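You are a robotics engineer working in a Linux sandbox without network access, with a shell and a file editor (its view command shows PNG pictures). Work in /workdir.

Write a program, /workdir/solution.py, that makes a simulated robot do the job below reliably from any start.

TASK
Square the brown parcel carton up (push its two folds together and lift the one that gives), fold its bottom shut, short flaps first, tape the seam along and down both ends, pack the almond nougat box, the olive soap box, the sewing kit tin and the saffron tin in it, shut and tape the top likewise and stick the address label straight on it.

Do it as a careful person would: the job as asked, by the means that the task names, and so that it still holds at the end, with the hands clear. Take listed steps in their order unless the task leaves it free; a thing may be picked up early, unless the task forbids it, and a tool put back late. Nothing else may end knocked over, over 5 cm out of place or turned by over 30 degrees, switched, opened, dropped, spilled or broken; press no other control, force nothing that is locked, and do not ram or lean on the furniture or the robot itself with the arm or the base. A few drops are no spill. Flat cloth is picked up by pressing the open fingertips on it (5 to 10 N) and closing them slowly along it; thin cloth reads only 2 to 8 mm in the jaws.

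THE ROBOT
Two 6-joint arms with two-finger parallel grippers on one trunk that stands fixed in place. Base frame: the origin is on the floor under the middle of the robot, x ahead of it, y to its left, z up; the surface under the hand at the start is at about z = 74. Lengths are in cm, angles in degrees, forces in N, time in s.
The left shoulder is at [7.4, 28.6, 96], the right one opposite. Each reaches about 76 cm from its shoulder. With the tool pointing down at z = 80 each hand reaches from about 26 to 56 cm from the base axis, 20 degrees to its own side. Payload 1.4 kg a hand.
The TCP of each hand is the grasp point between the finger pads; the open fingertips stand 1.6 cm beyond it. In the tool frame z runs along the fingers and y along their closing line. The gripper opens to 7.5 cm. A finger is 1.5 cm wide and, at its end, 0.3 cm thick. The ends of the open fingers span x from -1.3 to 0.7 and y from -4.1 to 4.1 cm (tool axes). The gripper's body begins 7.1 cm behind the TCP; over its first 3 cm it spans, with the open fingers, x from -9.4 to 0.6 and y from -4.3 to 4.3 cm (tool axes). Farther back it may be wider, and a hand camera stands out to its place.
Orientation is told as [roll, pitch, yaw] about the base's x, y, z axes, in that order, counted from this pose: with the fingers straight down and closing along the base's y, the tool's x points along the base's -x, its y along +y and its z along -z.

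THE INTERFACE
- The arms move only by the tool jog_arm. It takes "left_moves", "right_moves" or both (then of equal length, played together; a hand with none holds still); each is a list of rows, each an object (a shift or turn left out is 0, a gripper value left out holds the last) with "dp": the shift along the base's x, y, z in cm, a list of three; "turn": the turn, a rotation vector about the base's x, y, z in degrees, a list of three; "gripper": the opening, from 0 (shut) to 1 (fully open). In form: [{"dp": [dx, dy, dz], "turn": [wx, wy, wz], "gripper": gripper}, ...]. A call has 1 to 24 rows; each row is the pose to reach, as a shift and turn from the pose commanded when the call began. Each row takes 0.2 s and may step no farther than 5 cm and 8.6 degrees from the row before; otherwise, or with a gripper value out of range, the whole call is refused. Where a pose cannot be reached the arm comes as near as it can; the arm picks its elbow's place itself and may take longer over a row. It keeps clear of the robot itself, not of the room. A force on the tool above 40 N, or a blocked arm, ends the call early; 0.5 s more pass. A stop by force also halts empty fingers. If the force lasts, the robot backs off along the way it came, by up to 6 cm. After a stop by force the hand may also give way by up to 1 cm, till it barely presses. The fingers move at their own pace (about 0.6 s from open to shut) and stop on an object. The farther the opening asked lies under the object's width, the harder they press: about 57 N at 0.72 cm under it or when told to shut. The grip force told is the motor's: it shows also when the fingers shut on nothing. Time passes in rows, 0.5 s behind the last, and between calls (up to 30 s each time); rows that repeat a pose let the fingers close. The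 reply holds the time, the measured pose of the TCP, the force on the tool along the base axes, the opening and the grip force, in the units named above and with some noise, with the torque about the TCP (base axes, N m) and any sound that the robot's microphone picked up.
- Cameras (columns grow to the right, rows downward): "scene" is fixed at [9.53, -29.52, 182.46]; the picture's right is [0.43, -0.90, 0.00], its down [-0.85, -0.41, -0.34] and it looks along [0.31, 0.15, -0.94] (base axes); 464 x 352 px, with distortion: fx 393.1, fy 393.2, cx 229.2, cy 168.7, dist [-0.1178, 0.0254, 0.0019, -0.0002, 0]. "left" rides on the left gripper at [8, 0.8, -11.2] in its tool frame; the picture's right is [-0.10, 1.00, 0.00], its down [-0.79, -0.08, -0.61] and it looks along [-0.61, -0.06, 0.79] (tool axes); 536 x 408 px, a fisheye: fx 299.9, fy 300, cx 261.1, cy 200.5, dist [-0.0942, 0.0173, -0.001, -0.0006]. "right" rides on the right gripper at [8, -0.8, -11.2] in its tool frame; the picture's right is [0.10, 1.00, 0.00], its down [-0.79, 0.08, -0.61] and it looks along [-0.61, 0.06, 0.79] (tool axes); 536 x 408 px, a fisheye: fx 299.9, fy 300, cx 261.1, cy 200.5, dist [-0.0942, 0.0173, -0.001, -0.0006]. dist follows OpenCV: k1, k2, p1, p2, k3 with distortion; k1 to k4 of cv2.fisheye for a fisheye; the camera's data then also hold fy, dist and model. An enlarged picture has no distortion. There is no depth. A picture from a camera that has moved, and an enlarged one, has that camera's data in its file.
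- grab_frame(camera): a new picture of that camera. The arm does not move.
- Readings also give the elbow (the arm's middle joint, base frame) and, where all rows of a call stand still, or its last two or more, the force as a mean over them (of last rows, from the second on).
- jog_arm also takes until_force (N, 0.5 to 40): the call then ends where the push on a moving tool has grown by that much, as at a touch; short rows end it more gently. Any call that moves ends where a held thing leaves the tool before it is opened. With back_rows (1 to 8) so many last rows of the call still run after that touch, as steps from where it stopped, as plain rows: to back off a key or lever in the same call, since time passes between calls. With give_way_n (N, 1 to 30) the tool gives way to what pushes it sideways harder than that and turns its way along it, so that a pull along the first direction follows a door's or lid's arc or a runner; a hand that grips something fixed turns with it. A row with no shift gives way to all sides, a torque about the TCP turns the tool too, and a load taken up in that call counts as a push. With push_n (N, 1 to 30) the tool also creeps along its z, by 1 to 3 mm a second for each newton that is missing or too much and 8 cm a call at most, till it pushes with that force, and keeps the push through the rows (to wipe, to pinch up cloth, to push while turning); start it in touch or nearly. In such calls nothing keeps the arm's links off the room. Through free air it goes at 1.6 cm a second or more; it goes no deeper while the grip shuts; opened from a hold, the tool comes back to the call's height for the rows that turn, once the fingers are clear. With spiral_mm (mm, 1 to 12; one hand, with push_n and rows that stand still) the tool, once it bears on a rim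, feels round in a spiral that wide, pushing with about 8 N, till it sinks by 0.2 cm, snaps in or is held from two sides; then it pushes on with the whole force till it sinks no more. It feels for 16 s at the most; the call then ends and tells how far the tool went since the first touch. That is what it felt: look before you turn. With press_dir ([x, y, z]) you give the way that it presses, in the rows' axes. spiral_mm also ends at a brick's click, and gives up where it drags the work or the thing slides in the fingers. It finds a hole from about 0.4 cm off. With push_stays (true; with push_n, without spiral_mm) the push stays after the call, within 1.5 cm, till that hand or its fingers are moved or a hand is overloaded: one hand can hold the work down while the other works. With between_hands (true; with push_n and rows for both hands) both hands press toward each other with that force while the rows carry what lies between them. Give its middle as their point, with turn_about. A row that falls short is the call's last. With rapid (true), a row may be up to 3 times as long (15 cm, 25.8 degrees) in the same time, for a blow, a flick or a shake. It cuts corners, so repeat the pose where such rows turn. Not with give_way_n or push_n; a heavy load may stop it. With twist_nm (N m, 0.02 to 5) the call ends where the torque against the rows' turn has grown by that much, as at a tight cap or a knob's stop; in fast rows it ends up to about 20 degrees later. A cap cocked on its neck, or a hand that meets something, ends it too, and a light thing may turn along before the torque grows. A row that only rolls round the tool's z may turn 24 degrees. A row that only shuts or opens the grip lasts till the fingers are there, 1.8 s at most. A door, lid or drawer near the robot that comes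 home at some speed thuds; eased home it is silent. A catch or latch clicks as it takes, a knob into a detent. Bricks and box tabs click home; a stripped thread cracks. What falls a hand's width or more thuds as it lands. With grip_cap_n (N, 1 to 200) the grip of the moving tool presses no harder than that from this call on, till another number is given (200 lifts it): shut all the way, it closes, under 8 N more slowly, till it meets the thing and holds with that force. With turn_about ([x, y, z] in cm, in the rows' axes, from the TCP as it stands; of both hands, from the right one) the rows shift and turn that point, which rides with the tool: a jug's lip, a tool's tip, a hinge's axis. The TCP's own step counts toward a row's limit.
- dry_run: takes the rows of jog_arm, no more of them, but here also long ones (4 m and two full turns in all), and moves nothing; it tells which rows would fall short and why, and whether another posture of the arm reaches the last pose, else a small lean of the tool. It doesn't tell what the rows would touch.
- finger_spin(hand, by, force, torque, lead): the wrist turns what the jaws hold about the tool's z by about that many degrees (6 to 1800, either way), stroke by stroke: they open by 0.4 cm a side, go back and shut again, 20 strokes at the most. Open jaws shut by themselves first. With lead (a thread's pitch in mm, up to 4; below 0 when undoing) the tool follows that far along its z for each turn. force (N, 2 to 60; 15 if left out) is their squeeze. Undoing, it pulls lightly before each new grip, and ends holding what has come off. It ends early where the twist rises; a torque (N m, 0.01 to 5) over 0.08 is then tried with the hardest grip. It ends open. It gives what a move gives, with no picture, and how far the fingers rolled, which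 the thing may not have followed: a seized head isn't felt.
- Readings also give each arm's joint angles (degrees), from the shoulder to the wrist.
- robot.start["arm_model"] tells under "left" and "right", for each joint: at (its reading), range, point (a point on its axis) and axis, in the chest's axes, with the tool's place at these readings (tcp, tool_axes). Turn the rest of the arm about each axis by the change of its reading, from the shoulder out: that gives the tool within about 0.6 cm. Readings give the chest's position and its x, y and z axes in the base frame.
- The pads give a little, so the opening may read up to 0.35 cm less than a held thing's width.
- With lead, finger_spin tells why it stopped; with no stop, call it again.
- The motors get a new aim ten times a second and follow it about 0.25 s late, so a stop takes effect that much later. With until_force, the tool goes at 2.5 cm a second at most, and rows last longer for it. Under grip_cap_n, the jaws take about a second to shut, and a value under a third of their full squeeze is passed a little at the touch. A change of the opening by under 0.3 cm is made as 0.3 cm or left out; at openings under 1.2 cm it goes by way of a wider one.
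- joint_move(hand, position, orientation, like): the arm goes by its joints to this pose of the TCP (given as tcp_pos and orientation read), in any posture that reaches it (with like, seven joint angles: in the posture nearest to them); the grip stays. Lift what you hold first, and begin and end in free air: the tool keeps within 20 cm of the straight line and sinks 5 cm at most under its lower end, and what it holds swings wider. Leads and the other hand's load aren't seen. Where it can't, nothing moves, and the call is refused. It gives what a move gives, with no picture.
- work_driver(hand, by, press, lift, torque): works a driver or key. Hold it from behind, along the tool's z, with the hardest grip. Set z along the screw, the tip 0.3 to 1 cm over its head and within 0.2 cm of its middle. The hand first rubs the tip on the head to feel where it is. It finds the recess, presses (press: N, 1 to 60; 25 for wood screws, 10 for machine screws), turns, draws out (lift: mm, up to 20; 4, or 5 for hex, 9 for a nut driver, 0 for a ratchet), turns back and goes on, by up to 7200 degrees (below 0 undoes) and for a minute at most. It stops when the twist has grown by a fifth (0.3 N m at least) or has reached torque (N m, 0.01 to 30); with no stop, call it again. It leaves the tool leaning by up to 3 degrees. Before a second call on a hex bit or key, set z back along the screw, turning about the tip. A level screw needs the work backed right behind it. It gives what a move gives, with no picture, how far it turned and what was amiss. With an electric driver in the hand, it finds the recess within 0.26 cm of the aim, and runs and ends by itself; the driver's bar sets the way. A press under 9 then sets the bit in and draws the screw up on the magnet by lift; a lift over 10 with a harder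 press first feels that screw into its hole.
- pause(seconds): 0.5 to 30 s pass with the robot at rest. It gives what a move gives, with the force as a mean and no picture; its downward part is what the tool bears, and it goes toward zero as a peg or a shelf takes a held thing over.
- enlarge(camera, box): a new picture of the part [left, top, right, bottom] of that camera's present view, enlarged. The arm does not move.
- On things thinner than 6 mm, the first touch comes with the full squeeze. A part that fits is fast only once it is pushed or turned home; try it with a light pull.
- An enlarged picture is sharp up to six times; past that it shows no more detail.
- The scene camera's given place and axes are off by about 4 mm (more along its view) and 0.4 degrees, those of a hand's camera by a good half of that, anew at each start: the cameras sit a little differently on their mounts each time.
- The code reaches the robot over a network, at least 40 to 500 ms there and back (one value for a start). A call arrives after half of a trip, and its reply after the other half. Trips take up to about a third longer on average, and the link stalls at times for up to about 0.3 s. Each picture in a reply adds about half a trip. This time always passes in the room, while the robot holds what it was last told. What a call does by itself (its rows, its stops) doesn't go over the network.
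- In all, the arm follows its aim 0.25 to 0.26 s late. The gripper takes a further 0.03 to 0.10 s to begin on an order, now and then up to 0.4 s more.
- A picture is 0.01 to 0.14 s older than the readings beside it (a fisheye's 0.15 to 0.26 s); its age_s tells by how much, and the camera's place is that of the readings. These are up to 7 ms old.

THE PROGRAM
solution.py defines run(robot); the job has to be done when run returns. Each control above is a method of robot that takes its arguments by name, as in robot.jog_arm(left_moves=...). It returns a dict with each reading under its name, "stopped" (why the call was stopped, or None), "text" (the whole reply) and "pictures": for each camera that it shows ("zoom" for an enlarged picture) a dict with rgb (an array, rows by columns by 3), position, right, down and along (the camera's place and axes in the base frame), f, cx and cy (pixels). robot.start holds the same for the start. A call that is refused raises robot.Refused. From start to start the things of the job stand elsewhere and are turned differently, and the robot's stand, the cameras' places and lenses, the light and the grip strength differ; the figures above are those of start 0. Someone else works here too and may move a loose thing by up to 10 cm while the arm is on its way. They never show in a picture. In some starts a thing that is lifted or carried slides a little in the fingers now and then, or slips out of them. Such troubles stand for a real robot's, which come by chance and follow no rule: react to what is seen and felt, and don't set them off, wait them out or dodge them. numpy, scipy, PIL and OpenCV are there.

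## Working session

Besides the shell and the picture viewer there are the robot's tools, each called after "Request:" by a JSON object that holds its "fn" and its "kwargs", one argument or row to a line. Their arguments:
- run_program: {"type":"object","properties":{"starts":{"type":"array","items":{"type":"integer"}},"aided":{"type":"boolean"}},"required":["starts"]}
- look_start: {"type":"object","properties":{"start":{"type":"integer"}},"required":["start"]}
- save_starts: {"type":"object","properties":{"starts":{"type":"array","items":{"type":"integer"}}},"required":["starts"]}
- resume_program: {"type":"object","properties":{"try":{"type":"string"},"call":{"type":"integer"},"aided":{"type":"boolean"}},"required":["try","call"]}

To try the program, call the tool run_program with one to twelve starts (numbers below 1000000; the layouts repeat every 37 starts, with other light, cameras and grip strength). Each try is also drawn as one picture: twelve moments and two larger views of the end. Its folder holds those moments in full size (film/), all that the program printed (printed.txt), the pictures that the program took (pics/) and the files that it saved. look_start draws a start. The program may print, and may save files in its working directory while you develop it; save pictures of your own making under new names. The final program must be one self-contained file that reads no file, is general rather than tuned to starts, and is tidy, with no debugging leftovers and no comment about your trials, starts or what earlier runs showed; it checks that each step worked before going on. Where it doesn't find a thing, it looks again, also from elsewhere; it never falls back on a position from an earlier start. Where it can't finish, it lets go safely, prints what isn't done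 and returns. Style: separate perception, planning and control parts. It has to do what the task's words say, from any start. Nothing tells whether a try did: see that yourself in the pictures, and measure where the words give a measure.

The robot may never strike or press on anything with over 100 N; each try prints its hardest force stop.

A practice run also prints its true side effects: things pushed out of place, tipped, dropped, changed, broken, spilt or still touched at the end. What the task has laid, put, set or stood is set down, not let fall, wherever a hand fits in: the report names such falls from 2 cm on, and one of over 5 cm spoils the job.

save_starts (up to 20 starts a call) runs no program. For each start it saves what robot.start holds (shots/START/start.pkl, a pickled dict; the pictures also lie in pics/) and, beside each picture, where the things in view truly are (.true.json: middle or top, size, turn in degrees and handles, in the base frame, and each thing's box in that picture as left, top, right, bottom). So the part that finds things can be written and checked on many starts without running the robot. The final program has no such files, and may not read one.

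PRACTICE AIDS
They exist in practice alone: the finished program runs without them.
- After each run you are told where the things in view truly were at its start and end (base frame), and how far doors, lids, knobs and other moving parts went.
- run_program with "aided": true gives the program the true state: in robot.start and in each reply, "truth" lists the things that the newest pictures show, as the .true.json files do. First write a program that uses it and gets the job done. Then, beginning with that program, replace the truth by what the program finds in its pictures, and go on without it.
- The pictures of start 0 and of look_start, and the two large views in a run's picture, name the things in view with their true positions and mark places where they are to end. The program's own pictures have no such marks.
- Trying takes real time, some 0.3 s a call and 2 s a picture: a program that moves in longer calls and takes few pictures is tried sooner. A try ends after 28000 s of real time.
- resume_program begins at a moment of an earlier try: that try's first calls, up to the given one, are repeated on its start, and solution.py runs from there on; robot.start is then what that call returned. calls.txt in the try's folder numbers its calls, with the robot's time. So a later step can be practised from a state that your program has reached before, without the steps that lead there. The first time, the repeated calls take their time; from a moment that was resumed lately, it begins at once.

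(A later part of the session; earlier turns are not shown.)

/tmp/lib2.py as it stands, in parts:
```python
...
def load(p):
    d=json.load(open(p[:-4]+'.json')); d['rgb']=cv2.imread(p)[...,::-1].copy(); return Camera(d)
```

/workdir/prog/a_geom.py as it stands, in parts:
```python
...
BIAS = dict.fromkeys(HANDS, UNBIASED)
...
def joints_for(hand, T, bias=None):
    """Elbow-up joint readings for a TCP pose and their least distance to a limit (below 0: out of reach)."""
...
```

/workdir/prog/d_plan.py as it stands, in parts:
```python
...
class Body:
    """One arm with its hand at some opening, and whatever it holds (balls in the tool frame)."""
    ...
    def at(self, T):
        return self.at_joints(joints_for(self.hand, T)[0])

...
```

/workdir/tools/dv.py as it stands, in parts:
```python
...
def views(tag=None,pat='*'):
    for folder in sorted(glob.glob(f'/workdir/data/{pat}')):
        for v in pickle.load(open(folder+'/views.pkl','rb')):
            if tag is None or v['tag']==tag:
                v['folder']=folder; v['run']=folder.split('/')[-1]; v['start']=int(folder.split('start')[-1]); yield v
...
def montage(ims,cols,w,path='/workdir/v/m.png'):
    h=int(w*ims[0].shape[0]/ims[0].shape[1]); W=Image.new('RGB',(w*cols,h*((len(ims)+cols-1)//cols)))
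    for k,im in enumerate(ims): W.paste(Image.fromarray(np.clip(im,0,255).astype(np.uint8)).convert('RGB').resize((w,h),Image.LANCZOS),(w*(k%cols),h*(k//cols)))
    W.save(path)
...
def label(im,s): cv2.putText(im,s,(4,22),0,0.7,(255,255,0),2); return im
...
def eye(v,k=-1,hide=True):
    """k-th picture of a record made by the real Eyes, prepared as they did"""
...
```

View /workdir/runs/145_start31/film.png

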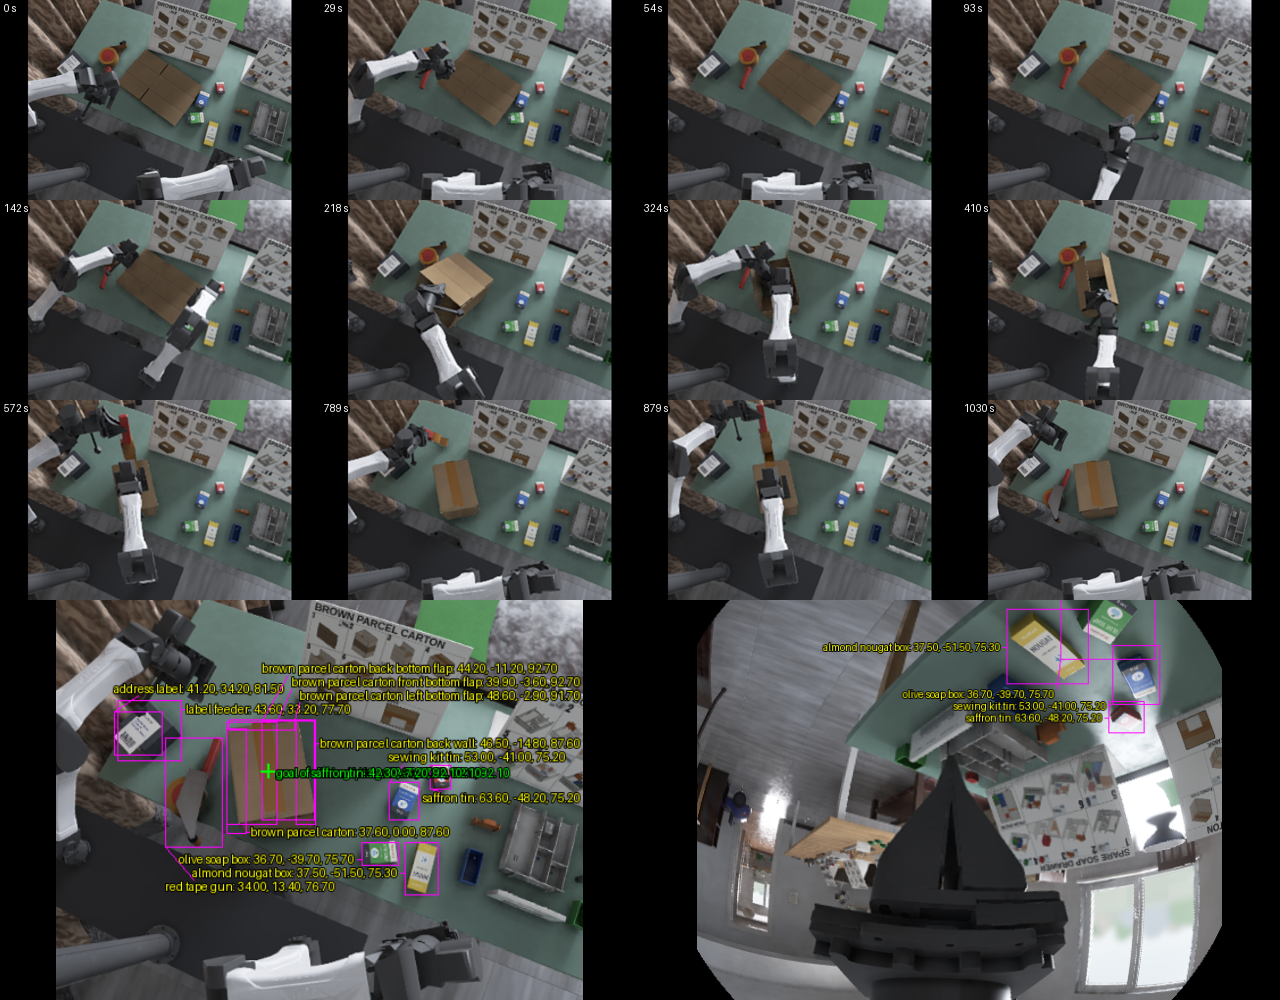

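```bash
cd /workdir && sed -n '/== 3/,$p' runs/145_start31/log.txt | cut -c1-190 | head -60; cat tools/tr.py; sed -n '/^SWING_HOLD/,/^def plan_taping/p' prog/d_strokes.py
```

```text
== 3 tape the bottom [161] t500
  [163] close_look gun [52.5, 16.0] 5 err [0.2, -0.1, 0.0] -0
  [165] close_look gun [53.0, 16.4] 6 err [0.7, 0.3, 0.0] 1
  [171] gun_grip [-10.3, -1.3, 0.2] -8.4 true [-9.2, -1.3, -0.6] -0.4 roller err [-3.4, -0.2, -2.5]
  [177] sight_roller read err [-4.5, 0.2, -0.9] seen err [0.0, 0.6, -0.7] true n 4.0
  [179] gun_grip [-9.4, -1.3, 0.2] 2.3 true [-8.6, -0.6, -1.2] 0.1 roller err [-0.5, 0.3, -0.7]
  [180] sight_roller read err [0.1, 0.2, 0.3] seen err [0.4, 0.2, -0.3] true n -1.2
  [190] sight_roller read err [0.5, -0.4, -0.2] seen err [0.2, 0.2, -0.1] true n 0.7
  [192] sight_roller read err [0.3, -0.2, -0.4] seen err [0.5, -0.7, -0.2] true n -0.3
  [194] sight_roller read err [0.6, -0.3, -0.3] seen err [1.4, 0.1, -0.3] true n -2.2
  HEARD 197 withdraw/roll snap
  [206] gun_grip [-9.5, -1.1, 0.2] 25.3 true [-9.9, -1.2, -1.0] 26.9 roller err [-1.4, -0.2, 1.3]
  [209] gun_grip [-9.6, -1.1, 0.2] 35.4 true [-10.0, -1.2, -1.0] 37.3 roller err [-1.6, -0.2, 1.2]
  [217] carton seam_covered [42.0, -7.4, -54.2, 90.0] moved [0.0, -0.1, 0.0] err [-0.0, -0.2, 1.2] corner 88/87.7 tilt 90 dz -0.1 {'near': 90, 'left': 98, 'right': 93} 
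  [217] seam_covered close=False False
  [220] carton seam_covered [41.8, -7.6, -53.2, 90.0] moved [-0.2, -0.2, 1.0] err [-0.3, -0.4, 2.2] corner 88/87.7 tilt 90 dz -0.1 {'near': 90, 'left': 98, 'right': 93} 
  [220] seam_covered close=True False
  [220] taped () False
  [221] find gun [52.6, 15.7] 6 no truth
  [223] close_look gun [52.2, 15.6] 6 err [0.0, -0.0, 0.0] -0
  [225] close_look gun [52.5, 15.6] 6 err [0.3, -0.0, 0.0] -0
  [231] gun_grip [-10.5, -1.3, 0.2] -10.8 true [-9.9, -1.3, -0.4] -5.7 roller err [-2.4, -0.2, -1.5]
  [237] sight_roller read err [-3.0, 0.2, -0.5] seen err [0.3, 0.4, -0.4] true n 2.4
  [239] gun_grip [-10.0, -1.3, 0.2] -3.3 true [-10.4, -1.2, -0.9] -6.1 roller err [0.3, 0.1, 0.3]
  [240] sight_roller read err [-0.0, 0.3, 0.2] seen err [0.0, 0.3, -0.4] true n -0.4
  [251] sight_roller read err [0.4, -0.6, -0.2] seen err [0.2, -0.7, 0.2] true n 0.4
  [253] sight_roller read err [0.1, -0.5, -0.4] seen err [0.2, -3.1, -0.0] true n -0.1
  [255] sight_roller read err [0.1, -0.3, -0.7] seen err [0.2, 0.2, -0.1] true n -1.0
  HEARD 258 withdraw/roll snap
  [268] gun_grip [-10.5, -0.8, 0.2] 25.6 true [-10.5, -1.2, -0.9] 29.3 roller err [-2.2, -0.7, 1.4]
  [271] gun_grip [-10.8, -0.8, 0.2] 38.6 true [-10.6, -1.2, -0.9] 40.7 roller err [-1.9, -0.4, 0.5]
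  [278] carton seam_covered [42.0, -7.4, -54.0, 90.0] moved [0.2, 0.2, -0.8] err [-0.1, -0.1, 1.5] corner 87/87.7 tilt 90 dz -0.1 {'near': 90, 'left': 98, 'right': 93} 
  [278] seam_covered close=False False
  [281] carton seam_covered [41.6, -7.9, -53.5, 90.0] moved [-0.4, -0.5, 0.5] err [-0.5, -0.6, 1.9] corner 88/87.7 tilt 90 dz -0.1 {'near': 90, 'left': 98, 'right': 93} 
  [281] seam_covered close=True False
  [281] taped () False
  [282] find gun [52.2, 15.8] 4 no truth
  [284] close_look gun [51.9, 15.8] 4 err [0.1, 0.0, 0.0] -0
  [286] close_look gun [52.2, 15.8] 4 err [0.4, 0.0, 0.0] -0
  [292] gun_grip [-10.5, -1.3, 0.2] -8.1 true [-9.6, -1.4, -0.5] -1.0 roller err [-3.1, -0.2, -2.2]
  [298] sight_roller read err [-3.9, 0.3, -0.7] seen err [0.2, 0.5, -0.6] true n 3.4
  [300] gun_grip [-9.7, -1.3, 0.2] 1.4 true [-9.5, -0.8, -0.9] -0.5 roller err [-0.1, 0.2, -0.3]
  [301] sight_roller read err [0.2, 0.5, 0.5] seen err [0.3, 0.2, -0.2] true n -0.7
  [311] sight_roller read err [0.5, -0.9, -0.3] seen err [0.3, -0.7, 0.0] true n 0.2
  [313] sight_roller read err [0.2, -0.7, -0.7] seen err [0.5, -3.1, -0.2] true n -0.6
  [315] sight_roller read err [0.5, -0.5, -0.8] seen err [0.6, 0.1, -0.2] true n -1.3
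  HEARD 317 withdraw/roll snap
  [328] gun_grip [-9.9, -0.6, 0.2] 31.4 true [-10.3, -1.2, -1.0] 32.1 roller err [-1.1, -0.7, 1.0]
  STOP 332 tape_seam/return_gun stopped in row 15 (left hand): the held thing left the tool; the commanded pose is now the measured one
  [336] carton seam_covered [29.9, -19.6, -34.0, 90.0] moved [-11.7, -11.7, 19.5] err [-0.1, -0.1, 1.0] corner 90/87.7 tilt 90 dz -0.1 {'right': 93, 'far': 90, 'near': 90} 
  [336] seam_covered close=False False
  [339] carton seam_covered [29.8, -19.3, -31.9, 90.0] moved [-0.1, 0.3, 2.1] err [-0.1, 0.2, 2.9] corner 89/87.7 tilt 90 dz 0.0 {'right': 93, 'far': 90, 'near': 90} 
  [339] seam_covered close=True False
  [339] taped () False
  [346] find gun [54.6, 15.3] -3 err [20.6, 1.9, 0.2] 169
  [353] carton settle [42.2, -7.4, -56.5, 90.0] moved [0.2, -0.4, -1.5] err [0.1, -0.0, 1.3] corner 90/87.7 tilt 90 dz -0.1 {'near': 90, 'left': 98, 'right': 93} 
  [355] close_look gun UNSEEN
  [367] find RAISED
FAILED 367 Failure('the gun is nowhere to be seen') find:1872 < outer:2891 < hover:2403 < pick:2412 < take_gun:2446 < tape_seam:2615 < run:2951
exec(open('/tmp/lib.py').read())
# tr.py run first last [hands] [c]
run=sorted(glob.glob(f'/workdir/runs/{sys.argv[1]}'+('' if 'start' in sys.argv[1] else '*')))[-1]; TR=pickle.load(open(run+'/trace.pkl','rb'))
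hs=[h for h in HANDS if h[0] in (sys.argv[4] if len(sys.argv)>4 else 'lr')]
for e in TR:
    if int(sys.argv[2])<=e['n']<=int(sys.argv[3]):
        C=np.eye(4)
        if len(sys.argv)>5: C=shifted(inv(Carton(*e['room']['carton']).T),-5.05*EZ)
        s=f"[{e['n']}] t{e['t']:.0f} {e['phase'].split('/')[-1][:10]}"
        for h in hs:
            T,A=C@e['at'][h],C@e['aim'][h]; f=lambda v:','.join(f'{x:.1f}' for x in v); g=lambda v:','.join(f'{x:.0f}' for x in v)
            s+=f" | {h[0]} tip {f(apply(T,(-.3,0,1.6)))} cmd {f(apply(A,(-.3,0,1.6)))} z({f(T[:3,2])}) F {g(C[:3,:3]@e['F'][h])} o{e['opening'][h]}"
        print(s)
SWING_HOLD = -10.5  # held here, the handle's end clears the gripper as the gun swings


def at_handle(point, yaw, lean=0.0, force=0.0):
    """Command for the left hand at the gun's handle, leaning at least this far and bearing this force."""
    return pressing("left", pose(point, reaching("left", point - EZ, yaw, 0, lean)), force * EZ)


def at_gun(gun, along, lean, up=0.0):
    return at_handle(apply(gun, (along, HANDLE[1], up)), yaw_of(gun[:3, 0]), lean)


def plan_gun_hold(room, along):
    """Poses above and at the handle of the lying gun, this far along it."""
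    obstacles = Obstacles(room.blocks(("gun", "table")))

    def poses(lean):
        return [at_gun(room.poses["gun"], along, lean, up) for up in (7, 0)]

    options = [(lean / 25, lean) for lean in (0, 8, 16)]
    return poses(best_of(Body("left", 5.5), options, lambda lean: [(T, obstacles) for T in poses(lean)], 1.0)[0])


# Stations of the roller: (along, drop below the top, face, the gun's tilt, force, distance off the surface)
FIRST_WALL, ON_TOP, LAST_WALL = -90, 0, 90
OVER_FIRST, ABOVE_FIRST = (-END - 1, 0, ON_TOP, -5, 0, 7), (-END, -3, FIRST_WALL, -40, 0, 2.5)
BEFORE_FIRST, ON_FIRST = (-END, 5.5, FIRST_WALL, -41, 0, 2.5), (-END, 5.5, FIRST_WALL, -44, 5)
UP_FIRST_WALL = [(-END, 0.5, FIRST_WALL, -43, 5), (-END, -1, FIRST_WALL, -42, 4.5), (-END, -2.8, FIRST_WALL, -38, 3)]
ONTO_TOP, MIDWAY = (1.8 - END, 0, ON_TOP, -33), (-3, 0, ON_TOP, -22, 6)
SECOND_HALF = [(3, 0, ON_TOP, 5, 6), (9, 0, ON_TOP, 36, 6), (END + 0.1, 0, ON_TOP, 44, 5)]
OFF_TOP = [(END + 0.6, 0, ON_TOP, 44, 0, 0.5), (END, -1.5, LAST_WALL, 41, 0, 2)]
BEFORE_LAST, WITHDRAWN = (END, 3.2, LAST_WALL, 41, 0, 2), (-8, 0, ON_TOP, -8, 0, 7)
DOWN_LAST_WALL = [(END, 3.2, LAST_WALL, 47, 0, 0.3)] + [(END, drop, LAST_WALL, 47, 5) for drop in (3.2, 0.9, 5.5)]
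CUT = [(END, 5, LAST_WALL, 26, 4), (END, 4, LAST_WALL, 28, 0, 2.5), (END, -9, LAST_WALL, 15, 0, 2.5)]
FIRST_LEG = [OVER_FIRST, BEFORE_FIRST, ON_FIRST, UP_FIRST_WALL[-1], (*ONTO_TOP, 6), MIDWAY]
LAST_LEG = [MIDWAY, *SECOND_HALF, OFF_TOP[-1], BEFORE_LAST, *DOWN_LAST_WALL[::3], CUT[-1]]


def seam_station(carton, along, drop, face, tilt, force=0.0, off=0.0):
    """Gun pose with the roller on the seam's line, and the force with which it presses there."""
    ahead = -carton.T[:3, 1]
    normal = cosd(face) * EZ + sind(face) * ahead
    centre = apply(carton.T, (0, -along, TOP - drop)) + (ROLLER_RADIUS + off) * normal
    x, y = -cosd(tilt) * EZ - sind(tilt) * ahead, -cosd(tilt) * ahead + sind(tilt) * EZ
    return pose(centre, np.column_stack([x, y, np.cross(x, y)])) @ pose(-ROLLER), -force * normal


def rolling(carton, grip, *station):
    """Command for the left hand, which holds the gun with this grip, to press the roller on at a station."""
    gun, push = seam_station(carton, *station)
    return exerting("left", gun @ grip, [(GUN_WEIGHT * EZ, apply(gun, GUN_MIDDLE)), (push, apply(gun, ROLLER))])


def seam_hold(carton, along, style, force=0.0, off=0.0):
    """Command for the open right hand to press both long flaps down."""
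    turn, lean = style
    R = rot(carton.T[:3, 0], lean) @ down(carton.yaw + 90 + turn)
    return pushing("right", apply(carton.T, (0, -along, TOP + off)), R, -EZ, force)


def edge_hold(carton, along, R, force=0.0, off=0.0):
    """Command for the shut right hand to hold the carton down beside the tape."""
    return pushing("right", apply(carton.T, (SHORT / 2 - 2, -along, TOP + off)), R, -EZ, force)


def gun_arm(grip):
    return Body("left", HANDLE_WIDTH, placed(inv(grip), GUN_BODY), tips=False)


def gun_sweep(carton, grip, stations):
    """Balls of the left arm and the gun at these stations, and of the arm as it is commanded there."""
    gun, bare = gun_arm(grip), Body("left", HANDLE_WIDTH)
    return np.vstack([gun.at(seam_station(carton, *station)[0] @ grip) for station in stations]
                     + [bare.at(rolling(carton, grip, *station)) for station in stations])


def plan_taping(room, carton, grip):
```

```bash
cd /workdir && export OMP_NUM_THREADS=1 OPENBLAS_NUM_THREADS=1 && ls /tmp/lib.py tools/ && python3 tools/tr.py 145_start31 186 199 l c;  python3 tools/tr.py 145_start31 250 259 l c; python3 tools/tr.py 145_start31 310 333 l; python3 tools/tr.py 145_start49 196 206 l c
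```

```text
/tmp/lib.py

tools/:
dv.py
ed.py
fake.py
keep.sh
lg.py
lib.py
m.py
mklayouts.py
res.py
rl.py
sm.py
tr.py
[186] t567 roll | l tip 2.5,27.2,19.3 cmd 2.7,27.6,19.1 z(1.0,-0.0,-0.1) F 4,5,3 o2.18
[187] t570 roll | l tip 2.6,16.4,22.4 cmd 2.6,16.2,21.4 z(1.0,-0.0,-0.0) F 2,2,2 o2.18
[188] t572 tape_seam | l tip 2.6,16.4,22.4 cmd 2.6,16.2,21.4 z(1.0,-0.0,-0.0) F 2,2,3 o2.18
[189] t575 tape_seam | l tip 2.6,16.4,22.4 cmd 2.6,16.2,21.4 z(1.0,-0.0,-0.0) F 1,2,2 o2.18
[191] t581 roll | l tip 1.8,-0.6,25.6 cmd 1.6,-1.0,23.7 z(1.0,0.0,-0.0) F 5,3,4 o2.18
[193] t587 roll | l tip 1.1,-14.0,24.7 cmd 1.7,-20.1,21.7 z(1.0,0.3,0.0) F -8,12,-2 o2.18
[195] t590 roll | l tip 0.9,-14.9,25.0 cmd 2.8,-26.5,21.2 z(0.9,0.5,0.0) F -10,17,-1 o2.18
[196] t594 roll | l tip 2.6,-6.1,33.7 cmd 2.2,-5.7,38.9 z(1.0,0.0,-0.1) F -7,-1,-11 o2.18
[197] t596 roll | l tip 2.7,15.2,31.5 cmd 2.3,14.9,36.1 z(1.0,-0.0,-0.1) F -5,-4,-8 o2.18
[198] t598 withdraw | l tip 2.6,15.2,31.5 cmd 2.3,14.9,36.1 z(1.0,-0.0,-0.1) F -2,-2,-6 o2.18
[199] t602 travel | l tip 2.6,15.3,31.5 cmd 2.3,14.9,36.1 z(1.0,-0.0,-0.1) F -4,-3,-8 o2.18
[250] t734 tape_seam | l tip 2.4,17.0,23.1 cmd 2.7,16.6,22.1 z(1.0,0.0,0.1) F 3,2,2 o2.18
[252] t740 roll | l tip 2.0,-0.5,26.3 cmd 2.1,-0.8,24.5 z(1.0,0.0,0.1) F 2,2,0 o2.18
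[254] t746 roll | l tip 1.7,-19.9,23.4 cmd 2.0,-20.3,22.5 z(1.0,-0.0,0.0) F -2,2,0 o2.18
[256] t749 roll | l tip 1.7,-21.8,23.1 cmd 2.6,-26.8,22.0 z(1.0,0.2,0.0) F -6,8,1 o2.18
[257] t752 roll | l tip 2.4,-10.8,34.8 cmd 1.6,-10.5,39.8 z(1.0,-0.0,0.1) F -2,-0,-6 o2.18
[258] t755 roll | l tip 2.2,15.6,32.1 cmd 1.8,15.3,37.2 z(1.0,0.0,0.0) F -6,-4,-9 o2.18
[259] t757 withdraw | l tip 2.2,15.7,32.2 cmd 1.8,15.3,37.2 z(1.0,0.0,0.0) F -2,-1,-6 o2.18
[310] t895 tape_seam | l tip 56.7,0.4,115.4 cmd 56.6,0.1,114.5 z(0.6,-0.8,-0.0) F 3,-0,2 o2.18
[312] t900 roll | l tip 42.5,-9.5,118.6 cmd 42.2,-9.7,116.9 z(0.6,-0.8,-0.0) F 2,0,2 o2.18
[314] t906 roll | l tip 27.1,-21.0,115.9 cmd 26.8,-21.6,115.1 z(0.6,-0.8,-0.1) F 1,-3,3 o2.18
[316] t909 roll | l tip 25.7,-21.9,115.5 cmd 21.9,-25.9,114.6 z(0.8,-0.6,-0.0) F 1,10,-0 o2.18
[317] t912 roll | l tip 34.7,-15.8,127.6 cmd 34.8,-15.3,132.1 z(0.6,-0.8,-0.0) F -3,5,-10 o2.18
[318] t915 roll | l tip 55.7,-0.4,124.5 cmd 55.3,-0.3,129.4 z(0.6,-0.8,-0.1) F -3,1,-4 o2.18
[319] t917 withdraw | l tip 55.7,-0.4,124.5 cmd 55.3,-0.3,129.4 z(0.6,-0.8,-0.0) F -3,1,-6 o2.18
[321] t923 travel | l tip 55.6,-0.5,124.6 cmd 55.3,-0.3,129.4 z(0.6,-0.8,-0.0) F -2,1,-6 o2.18
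[322] t928 travel | l tip 53.6,14.6,113.7 cmd 53.3,14.6,118.4 z(1.0,0.1,0.1) F 3,0,-2 o2.18
[323] t929 true_up | l tip 53.5,14.4,114.6 cmd 53.3,14.6,118.4 z(1.0,0.1,0.1) F 1,-0,-3 o2.18
[324] t930 return_gun | l tip 53.5,14.4,114.6 cmd 53.3,14.6,118.4 z(1.0,0.1,0.1) F 1,0,-4 o2.18
[325] t933 return_gun | l tip 49.4,14.3,108.6 cmd 50.5,14.2,110.6 z(0.9,0.1,-0.5) F -3,3,-7 o2.18
[326] t936 return_gun | l tip 46.2,14.2,105.7 cmd 46.7,14.3,106.3 z(0.5,0.0,-0.9) F -2,1,-6 o2.18
[327] t937 return_gun | l tip 46.2,14.1,105.8 cmd 46.7,14.3,106.3 z(0.5,0.0,-0.9) F 0,0,-4 o2.18
[330] t945 return_gun | l tip 61.8,15.8,98.3 cmd 63.0,15.8,100.3 z(1.0,0.1,-0.2) F -1,0,-0 o2.18
[331] t948 return_gun | l tip 54.7,13.9,98.1 cmd 52.0,15.2,92.7 z(0.8,0.0,-0.6) F -1,1,3 o2.2
[332] t952 return_gun | l tip 42.6,13.6,79.6 cmd 42.6,13.6,79.6 z(0.0,-0.0,-1.0) F 1,0,-0 o2.18
[333] t954 return_gun | l tip 42.6,13.6,79.6 cmd 42.6,13.6,79.6 z(0.0,-0.0,-1.0) F 0,-1,0 o5.48
[196] t555 roll | l tip 2.0,16.2,22.8 cmd 2.1,15.9,21.9 z(1.0,0.0,0.1) F -0,1,-0 o2.18
[197] t557 tape_seam | l tip 2.0,16.2,22.8 cmd 2.1,15.9,21.9 z(1.0,0.0,0.1) F 1,2,2 o2.18
[198] t561 tape_seam | l tip 2.0,16.2,22.8 cmd 2.1,15.9,21.9 z(1.0,0.0,0.1) F 1,2,2 o2.18
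[200] t567 roll | l tip 1.7,-0.8,25.9 cmd 1.6,-1.3,24.1 z(1.0,0.0,0.1) F -2,1,-1 o2.18
[202] t572 roll | l tip 1.6,-19.8,23.0 cmd 1.7,-20.4,21.8 z(1.0,-0.0,0.0) F -1,1,2 o2.18
[204] t576 roll | l tip 2.0,-26.2,21.1 cmd 2.2,-26.8,21.3 z(1.0,-0.0,0.0) F -2,3,-1 o2.18
[205] t578 roll | l tip 2.3,-28.6,22.6 cmd 2.2,-28.5,26.0 z(1.0,-0.0,0.0) F -2,2,-7 o2.18
[206] t579 roll | l tip 2.3,-28.8,18.3 cmd 2.3,-28.6,21.3 z(1.0,-0.0,0.0) F 1,0,-1 o2.18
```

```bash
cd /workdir && grep -n "^def \|^class " prog/a_geom.py prog/d_plan.py prog/d_strokes.py; sed -n '/^def exerting/,/^def /p;/^def within_reach/,/^def /p' prog/a_geom.py prog/d_plan.py; sed -n '/^def plan_taping/,/^def plan_fetch/p' prog/d_strokes.py | head -120
```

```text
prog/a_geom.py:14:class Failure(Exception):
prog/a_geom.py:28:def vec(*v):
prog/a_geom.py:32:def unit(v):
prog/a_geom.py:37:def sind(a):
prog/a_geom.py:41:def cosd(a):
prog/a_geom.py:45:def wrap(a, period=360.0):
prog/a_geom.py:49:def rot(axis, angle):
prog/a_geom.py:58:def from_rotvec(w):
prog/a_geom.py:62:def rotvec(R):
prog/a_geom.py:66:def pose(p=(0, 0, 0), R=np.eye(3)):
prog/a_geom.py:72:def inv(T):
prog/a_geom.py:76:def apply(T, points):
prog/a_geom.py:80:def shifted(T, d):
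prog/a_geom.py:84:def turn_about(point, axis, angle):
prog/a_geom.py:89:def blend(A, B, s):
prog/a_geom.py:94:def apart(A, B):
prog/a_geom.py:99:def tool_axes(z, y):
prog/a_geom.py:106:def down(yaw=0.0, lean=0.0, side=0.0):
prog/a_geom.py:111:def yaw_of(v):
prog/a_geom.py:115:def heading(yaw):
prog/a_geom.py:136:def arm_frames(hand, q, bias=None):
prog/a_geom.py:149:def joints_for(hand, T, bias=None):
prog/a_geom.py:174:def as_true(hand, T, bias=None):
prog/a_geom.py:179:def as_read(hand, T):
prog/a_geom.py:183:def reach(hand, T):
prog/a_geom.py:190:def jacobian(hand, q):
prog/a_geom.py:202:def exerting(hand, T, loads):
prog/a_geom.py:212:def pressing(hand, T, force, point=None):
prog/a_geom.py:216:def joint_path(hand, A, B, count=12):
prog/d_plan.py:20:def finger_balls(opening, tips):
prog/d_plan.py:25:class Body:
prog/d_plan.py:48:def limbs(hand, T, opening):
prog/d_plan.py:59:class Obstacles:
prog/d_plan.py:73:def arms_gap(A, B):
prog/d_plan.py:77:def margin(body, stroke, enough=-99.0):
prog/d_plan.py:88:def best_of(body, options, stroke, ample=1.5):
prog/d_plan.py:100:def touching(point, R, push):
prog/d_plan.py:107:def tip_at(point, R):
prog/d_plan.py:111:def pushing(hand, point, R, push, force):
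prog/d_plan.py:116:def joint_line(qa, qb, every):
prog/d_plan.py:121:def rest_pose(hand):
prog/d_plan.py:126:def plan_rest(room, hand, eye):
prog/d_plan.py:146:def within_reach(hand, T, spare=0.5):
prog/d_plan.py:157:def route(body, A, B, obstacles):
prog/d_strokes.py:3:def around(room, carton, without=(), balls=None):
prog/d_strokes.py:8:def tool_options(yaw=0.0, lean=10.0, side=0.0):
prog/d_strokes.py:18:def viewing(target, distance, bearing, pitch, pan=0.0):
prog/d_strokes.py:25:def plan_viewing(room, hand, target, distance, pitch=65, bearing=None):
prog/d_strokes.py:34:def plan_inspection(room, hand, balls, count=7):
prog/d_strokes.py:59:def opened(left, angle):
prog/d_strokes.py:64:def reaching(hand, point, yaw=0.0, side=0.0, least=6.0):
prog/d_strokes.py:71:def squeezing(left, right, force, yaw=0.0, leans=(0, 0), down_forces=(2, 0)):
prog/d_strokes.py:81:def beside_folds(flat, offset, z):
prog/d_strokes.py:87:def plan_fold_hold(room, flat):
prog/d_strokes.py:94:def unfolding(left, angle, force):
prog/d_strokes.py:106:def squaring_places(room):
prog/d_strokes.py:126:def glide(carton, place, count):
prog/d_strokes.py:131:def flap_hold(carton, slant, along, flip, tip=0.0, off=0.0):
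prog/d_strokes.py:137:def plan_carry(room, cartons):
prog/d_strokes.py:155:def end_hold(hand, R, middle, yaw, force, out=0.0):
prog/d_strokes.py:162:def plan_end_holds(room, stations):
prog/d_strokes.py:171:def outline(carton):
prog/d_strokes.py:177:def free_place(room, carton, room_wanted):
prog/d_strokes.py:192:def crease_force(side, angle, rest=-5.0):
prog/d_strokes.py:198:def pointing(carton, side, turn, skew, lean):
prog/d_strokes.py:204:def creasing(carton, hand, side, style, angle, force=0.0, low=False):
prog/d_strokes.py:215:def plan_creasing(room, sides, first, last):
prog/d_strokes.py:253:def twisting(carton, hand, side, grip, angle, torque=0.0, off=0.0):
prog/d_strokes.py:262:def plan_twisting(room, hand, side, last, balls):
prog/d_strokes.py:275:def holding(carton, style, force=0.0):
prog/d_strokes.py:281:def plan_holding(room, last):
prog/d_strokes.py:297:def at_handle(point, yaw, lean=0.0, force=0.0):
prog/d_strokes.py:302:def at_gun(gun, along, lean, up=0.0):
prog/d_strokes.py:306:def plan_gun_hold(room, along):
prog/d_strokes.py:332:def seam_station(carton, along, drop, face, tilt, force=0.0, off=0.0):
prog/d_strokes.py:341:def rolling(carton, grip, *station):
prog/d_strokes.py:347:def seam_hold(carton, along, style, force=0.0, off=0.0):
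prog/d_strokes.py:354:def edge_hold(carton, along, R, force=0.0, off=0.0):
prog/d_strokes.py:359:def gun_arm(grip):
prog/d_strokes.py:363:def gun_sweep(carton, grip, stations):
prog/d_strokes.py:370:def plan_taping(room, carton, grip):
prog/d_strokes.py:383:class Workplace:
prog/d_strokes.py:410:def work_spot(room, lower):
prog/d_strokes.py:433:def plan_gun_shift(room):
prog/d_strokes.py:459:def good_grip(good, size, along, lean, turn=0.0, tilt=0.0):
prog/d_strokes.py:465:def stowing(carton, across, along, height, lean):
prog/d_strokes.py:474:def plan_fetching(room, name):
prog/d_strokes.py:491:def label_grip(label, turn, flip, pitch, twist=0.0):
prog/d_strokes.py:497:def label_place(carton, side):
prog/d_strokes.py:502:def laying(place, turn, flip, pitch, twist, height):
prog/d_strokes.py:509:def plan_labelling(room):
prog/d_strokes.py:524:def smoothing(place, R, x, y, force=0.0, off=0.0):
prog/d_strokes.py:529:def plan_smoothing(room, place, balls):
def exerting(hand, T, loads):
    """The pose to command so that the soft arm stands at T while it exerts these (force, point) loads."""
    if not loads:
        return T
    q = joints_for(hand, T)[0]
    wrench = sum(np.concatenate([force, np.cross((point - T[:3, 3]) / 100, force)]) for force, point in loads)
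    bent = q + np.degrees(jacobian(hand, q).T @ wrench / JOINT_STIFFNESS)
    return arm_frames(hand, bent)[-1] @ inv(arm_frames(hand, q)[-1]) @ T


def pressing(hand, T, force, point=None):
def within_reach(hand, T, spare=0.5):
    """A pose near this one, rather turned than shifted, that keeps the joints this far within their limits."""
    if reach(hand, T) > 0.6 * spare:
        return T
    nears = [T]
    for _ in range(8):
        q = joints_for(hand, pose(T[:3, 3], nears[-1][:3, :3]))[0]
        nears.append(arm_frames(hand, np.clip(q, JOINT_LOW + spare, JOINT_HIGH - spare))[-1])
    return min(nears[1:], key=lambda near: np.dot(apart(near, T), (1, 0.12)))


def route(body, A, B, obstacles):
def plan_taping(room, carton, grip):
    """How the right hand holds the shut carton for the first and for the last leg of the tape."""
    first, last = (Obstacles(room.blocks(("carton",)), gun_sweep(carton, grip, leg)) for leg in (FIRST_LEG, LAST_LEG))
    options = [(abs(along - 3) / 8 + abs(lean - 30) / 80 + abs(turn) / 400, (along, (turn, lean)))
               for along in (1, 3, 5, 7) for lean in (0, 15, 30, 45) for turn in (0, 180)]
    seam = best_of(Body("right", 7.5), options, lambda hold: [
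        (seam_hold(carton, *hold, force, off), first) for force, off in ((0, 8), (0, 0), (12, 0))])[0]
    options = [(cost + abs(along) / 12, (along, R)) for along in (0, -4, 4, 7) for cost, R in tool_options(20, 20, 45)]
    edge = best_of(Body("right"), options, lambda hold: [
        (edge_hold(carton, *hold, force, off), last) for force, off in ((0, 3), (0, 0), (12, 0))])[0]
    return seam, edge


class Workplace:
    """Rates places at which the carton, with its lower flaps as given, could be folded and taped."""

    def __init__(self, room, lower):
        carton = Carton((0, 0, 0, 90), 55, lower)
        self.edges, self.faces, self.lower = outline(carton), Obstacles(carton.blocks()), lower
        self.edges[:, 2] = np.maximum(self.edges[:, 2], TABLE + 3)
        self.standing = Obstacles(room.blocks(("table", "carton", "flat")))
        self.fetching = Body("left", 5.5).at(at_gun(room.poses["gun"], SWING_HOLD, 5))[:-len(ELBOW_GUARD)]
        self.taping, self.arm = Obstacles(room.blocks(("carton", "flat", "gun"))), gun_arm(UPRIGHT_GRIP)

    def spares(self, place):
        """The room (cm) that is left in each of several respects."""
        ends = (BEFORE_FIRST, ON_FIRST, ABOVE_FIRST, OFF_TOP[-1], BEFORE_LAST, DOWN_LAST_WALL[-1], CUT[-1])
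        motion = level(*place[:2], 0, place[2])
        yield min(self.standing.gap(placed(motion, self.edges)), self.faces.gap(placed(inv(motion), self.fetching))) - 0.5
        carton = Carton(place, 90, self.lower)
        for station in ends:
            yield margin(self.arm, [(seam_station(carton, *station)[0] @ UPRIGHT_GRIP, self.taping)]) - 0.5
            yield reach("left", rolling(carton, UPRIGHT_GRIP, *station)) / 3
        if self.lower:
            yield 1 + min(reach("right", T) for T in stowing(carton, *SLOTS[SEWING])) / 4
        sweep = gun_sweep(carton, UPRIGHT_GRIP, LAST_LEG[3:-1])
        yield max(arms_gap(sweep, Body("right").at(edge_hold(carton, *hold, 12))) - 0.6
                  for hold in ((-4, down(35, 25, 65)), (4, down(35, 25, 65)), (7, down(35, 40, 45))))


def work_spot(room, lower):
    """Where the carton, with its lower flaps as given, has most room to be folded and taped."""
    spares = Workplace(room, lower).spares

    def cost(place):
        x, y, yaw, _ = place
        overhang = max(room.near_edge + 13 - x, 0)
        return overhang / 3 + abs(x - 42) / 8 + max(x - 44, 0) / 8 + abs(y - 2) / 20 + abs(yaw + 46) / 40

    score, best = -99.0, None
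    for place in sorted(itertools.product(range(37, 50), range(-10, 13), range(-61, -30, 3), [90]), key=cost):
        rating = 1.5 - cost(place)
        if rating <= score:
            break
        for spare in spares(place):
            rating = min(rating, min(spare, 3 * spare) - cost(place))
            if rating <= score:
                break
        if rating > score:
            score, best = rating, vec(*place)
    return best


def plan_gun_shift(room):
    """A short shift of the gun toward the feeder, if that gives the carton room which it lacks; else None."""
    gun = room.poses["gun"]
    shift = np.clip(Obstacles(room.things["label"]).gap(placed(gun, GUN_BODY)) - 1.5, 0, 2.5) * EY

    def spare():
        return min(min(Workplace(room, lower).spares(work_spot(room, lower))) for lower in (0, 90))

    before = spare()
    if before > 0.6:
        return None
    room.put("gun", shifted(gun, shift))
    after = spare()
    room.put("gun", gun)
    return shift if after > before + 0.2 else None


# --------------------------------------------------------------------------------------
# Packing: two stacks, which leave the right short flap room to be folded well over
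# --------------------------------------------------------------------------------------

# Where the hand lets go in the carton (across, along, above the floor, lean), and how far off its middle it may hold the good
SLOTS = {NOUGAT: (-4.0, 1.7, 0, 16), SOAP: (3.8, 1.7, 0, 16), SEWING: (-3.8, 1.9, 2.6, 15), SAFFRON: (3.7, 1.7, 3.4, 15)}
HOLDS = {NOUGAT: (0, -1, -2, -3), SOAP: (0, 1, -1, -2), SEWING: (0, -1, -2), SAFFRON: (0, -1)}


def good_grip(good, size, along, lean, turn=0.0, tilt=0.0):
    """TCP pose at a good, off its middle by along; the hand may be turned against it and tilted sideways."""
    frame = good @ pose((0, 0, 2.0 - size[2] / 2), rot(EZ, 180 * (abs(turn) > 90))) @ pose((0, along, 0))
    return frame @ pose(R=rot(EZ, wrap(turn, 180)) @ rot(EY, tilt) @ down(90, lean))


def stowing(carton, across, along, height, lean):
    """TCP poses above, on the way to and at a slot. The hand enters amid the flaps, tilted away from the wall."""
    amid = 0.17 * lean - 0.9
    return [carton.T @ pose((x, y, z + 3.35 - WALL / 2), rot(EY, -14 * np.sign(across)) @ down(90, tipped))
            for x, y, z, tipped in ((0.4 * across, 2, 20.5, 28), (0.4 * across, amid, 12, lean),
                                    (0.7 * across, amid, 6 + height / 2, lean), (across, along, 3.5 + height * 0.7, lean),
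                                    (across, along, height, lean))]


def plan_fetching(room, name):
```

```bash
cd /workdir && export OMP_NUM_THREADS=1 OPENBLAS_NUM_THREADS=1 && sed -n 1,100p prog/d_plan.py; cat > /tmp/t2.py <<'EOF'
exec(open('/workdir/tools/dv.py').read())
run='145_start31'
TR={e['n']:e for e in pickle.load(open(f'/workdir/runs/{run}/trace.pkl','rb'))}
V=list(views('sight_roller',run)); BIAS.update(V[0]['before']['bias'])
ims=[]
for v in V:
    if v['n'] in (192,194,253,255,313,315): ims.append(label((255*(eye(v).rgb/255.)**0.6).astype(np.uint8).copy(),str(v['n'])))
montage(ims,3,420)
for n in (191,193,195,252,254,256,312,314,316):
    e=TR[n]; L=Body('left',2.2).at(e['at']['left']); R=Body('right',0).at(e['at']['right'])
    D=np.linalg.norm(L[:,None,:3]-R[None,:,:3],axis=2)-L[:,None,3]-R[None,:,3]; i,j=np.unravel_index(D.argmin(),D.shape)
    print(n,round(D.min(),1),i,len(L),j,L[i].round(1),R[j].round(1),'qL',joints_for('left',e['at']['left'])[0].round(),'qR',joints_for('right',e['at']['right'])[0].round(), 'FR',e['F']['right'], 'Rerr',(e['at']['right']-e['aim']['right'])[:3,3].round(1))
EOF
python3 /tmp/t2.py
```

```text
# ======================================================================================
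# Planning: the robot is a set of balls, the room a set of blocks
# ======================================================================================

FINGER_END = np.array([(x, y, 1.6) for x in (-1.3, 0.7) for y in (-0.3, 0.3)])
FINGER = ((1.6, -1.3, 0.2), (0.0, -1.8, 0.6), (-1.5, -2.5, 1.2), (-3.5, -4.5, 1.8), (-5.5, -7.3, 2.4))  # z, x, thickness
HAND_BODY = np.array(
    [(x, y, -8.6, 1.5) for x in (-7.9, -4.4, -0.9) for y in (-2.8, 0, 2.8)]
    + [(x, y, -7.2, 0.1) for x in (-9.3, -7, -4.4, -2, 0.5) for y in (-4.2, 4.2)]
    + [(-9.3, y, -7.2, 0.1) for y in (-2, 0, 2)]
    + [(-4.4, 0, -12.5, 3.7), (-4.4, 0, -16.6, 3.7), (1, 0, -12, 1.7), (4, 0, -12, 1.5), (8, 0, -11.7, 2.0)])
WRIST_BODY = np.array([(7.4, 0, 6.5, 3.0), (0, 0, 0, 3.7)] + [(9.8, y, z, 0.5) for y in (-2.4, 2.4) for z in (6.5, 9)])
UPPER_ARM_BODY = np.array([(0, 0, z, 4.2) for z in (0, 7, 14, 20, 26.4)])
FOREARM_BODY = np.array([(x, 0, 6, 3.7) for x in (3, 7, 11, 15, 20, 24.5)])
ELBOW_GUARD = np.array([(3, 0, 5.3, 7.2), (11, 0, 5, 4.6)])  # the robot keeps its other arm this far off


def finger_balls(opening, tips):
    return np.array([(x, side * (opening / 2 + thick), z, 0.1) for z, back, thick in FINGER[0 if tips else 2:]
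                     for x in (0.6, back / 2, back) for side in (-1, 1)])


class Body:
    """One arm with its hand at some opening, and whatever it holds (balls in the tool frame)."""

    def __init__(self, hand, opening=0.0, held=None, tips=True):
        self.hand = hand
        self.tool = np.vstack([finger_balls(opening, tips), HAND_BODY] + ([] if held is None else [held]))

    def at_joints(self, q):
        _, shoulder, elbow, pitch, _, tcp = arm_frames(self.hand, q)
        return np.vstack([placed(tcp, self.tool), placed(pitch, WRIST_BODY), placed(elbow, FOREARM_BODY),
                          placed(shoulder, UPPER_ARM_BODY), placed(elbow, ELBOW_GUARD)])

    def at(self, T):
        return self.at_joints(joints_for(self.hand, T)[0])

    def room(self, q, obstacles):
        """How much room the arm has in this posture: to the blocks, to the other arm and to its own shoulder."""
        balls = self.at_joints(q)
        solid = balls[:-len(ELBOW_GUARD)]
        return min(obstacles.gap(solid), math.inf if obstacles.balls is None else arms_gap(balls, obstacles.balls),
                   arms_gap(solid[:len(self.tool)], solid[-len(UPPER_ARM_BODY):]) - 0.5 if q[2] > 110 else math.inf)


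def limbs(hand, T, opening):
    """The parts of an arm, each as balls whose hull covers it in a picture."""
    _, shoulder, elbow, pitch, _, _ = arm_frames(hand, joints_for(hand, T)[0])
    fingers = finger_balls(opening, True)
    return ([placed(T, part) for part in (fingers[::2], fingers[1::2], HAND_BODY[:-4], HAND_BODY[-5:-3], HAND_BODY[-3:])]
            + [placed(pitch, WRIST_BODY), placed(elbow, FOREARM_BODY), placed(shoulder, UPPER_ARM_BODY)])


TRUNK = [np.array([(x, y, 84, 0) for x in (-10, 15.5) for y in (-48, 48)]), np.array([(-8, 0, 86, 4), (-8, 0, 150, 4)])]


class Obstacles:
    """Blocks, and the balls of the other arm, to keep clear of."""

    def __init__(self, blocks, balls=None):
        self.middles = np.array([T[:3, 3] for T, _ in blocks])
        self.axes = np.array([T[:3, :3] for T, _ in blocks])
        self.halves = np.array([half for _, half in blocks])
        self.balls = balls

    def gap(self, balls):
        d = np.abs((balls[None, :, :3] - self.middles[:, None]) @ self.axes) - self.halves[:, None]
        return (np.linalg.norm(np.maximum(d, 0), axis=2) + np.minimum(d.max(axis=2), 0) - balls[:, 3]).min()


def arms_gap(A, B):
    return (cdist(A[:, :3], B[:, :3]) - A[:, 3:] - B[:, 3]).min() - 1.0


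def margin(body, stroke, enough=-99.0):
    """The least room (cm) that a stroke of (pose, obstacles) leaves to them and to the arm's limits."""
    solved = [joints_for(body.hand, T) for T, _ in stroke]
    least = min(spare for _, spare in solved) / 4
    for (q, _), (_, obstacles) in zip(solved, stroke):
        if least < enough:
            break
        least = min(least, body.room(q, obstacles))
    return least


def best_of(body, options, stroke, ample=1.5):
    """Of (cost, choice) options the choice whose stroke leaves most room for the least cost, and that room."""
    score, found = -99.0, (None, -99.0)
    for cost, choice in sorted(options, key=lambda option: option[0]):
        if ample - cost <= score:
            break
        room = margin(body, stroke(choice), score + cost)
        if min(room, ample) - cost > score:
            score, found = min(room, ample) - cost, (choice, room)
    return found


def touching(point, R, push):
191 12.9 0 76 75 [ 41.6  -9.8 117.2   0.1] [ 37.9 -26.9 115.1   4.6] qL [44.  4. 97. -7. 80. -7.] qR [  6.  52.  50.  82.  37. -31.] FR [ 5.8  0.3 14. ] Rerr [0.1 1.9 5.5]
193 2.8 4 76 74 [ 30.2 -17.6 117.5   0.1] [ 30.1 -27.7 116.9   7.2] qL [ 74.   8.  99. -15. 124. -31.] qR [  6.  52.  50.  82.  36. -31.] FR [ 5.1  0.  12. ] Rerr [0.2 1.9 5.5]
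195 2.8 4 76 74 [ 29.7 -18.3 117.7   0.1] [ 30.2 -28.3 116.9   7.2] qL [ 79.  16.  90. -16. 143. -37.] qR [  5.  52.  50.  81.  36. -31.] FR [-0.2 -0.4 11.1] Rerr [0.7 0.9 5.5]
252 15.4 0 76 74 [ 41.7 -10.3 117.9   0.1] [ 30.5 -30.  116.8   7.2] qL [ 44.   4. 102. -16.  80.  -6.] qR [  1.  49.  67.  70.  16. -35.] FR [-1.3  1.9 11.2] Rerr [0.2 1.6 6.4]
254 2.3 4 76 74 [ 25.5 -21.8 116.    0.1] [ 30.5 -30.  116.8   7.2] qL [ 76.  10. 102. -21. 111. -39.] qR [  1.  49.  67.  70.  16. -35.] FR [-1.   0.6 11.3] Rerr [0.2 1.6 6.4]
256 2.2 4 76 74 [ 24.2 -23.3 115.6   0.1] [ 30.5 -30.3 116.8   7.2] qL [ 83.  16.  96. -24. 128. -43.] qR [  0.  49.  67.  69.  16. -35.] FR [-1.3  1.8 11.1] Rerr [0.5 1.1 6.3]
312 15.5 4 76 74 [ 41.4 -10.3 119.5   0.1] [ 30.5 -30.2 116.8   7.2] qL [44.  4. 96. -6. 81. -7.] qR [  1.  49.  67.  71.  16. -37.] FR [ 1.  0. 12.] Rerr [0.2 1.6 6.3]
314 2.2 4 76 74 [ 25.8 -22.  115.9   0.1] [ 30.5 -30.2 116.8   7.2] qL [ 77.  11.  96. -11. 115. -36.] qR [  1.  49.  67.  71.  16. -37.] FR [-0.9  1.5 11.9] Rerr [0.2 1.6 6.3]
316 2.1 4 76 74 [ 24.7 -23.2 115.5   0.1] [ 30.5 -30.5 116.8   7.2] qL [ 83.  18.  89. -14. 133. -39.] qR [  0.  49.  67.  70.  16. -36.] FR [ 0.3  1.8 11.6] Rerr [0.5 1.2 6.3]
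```

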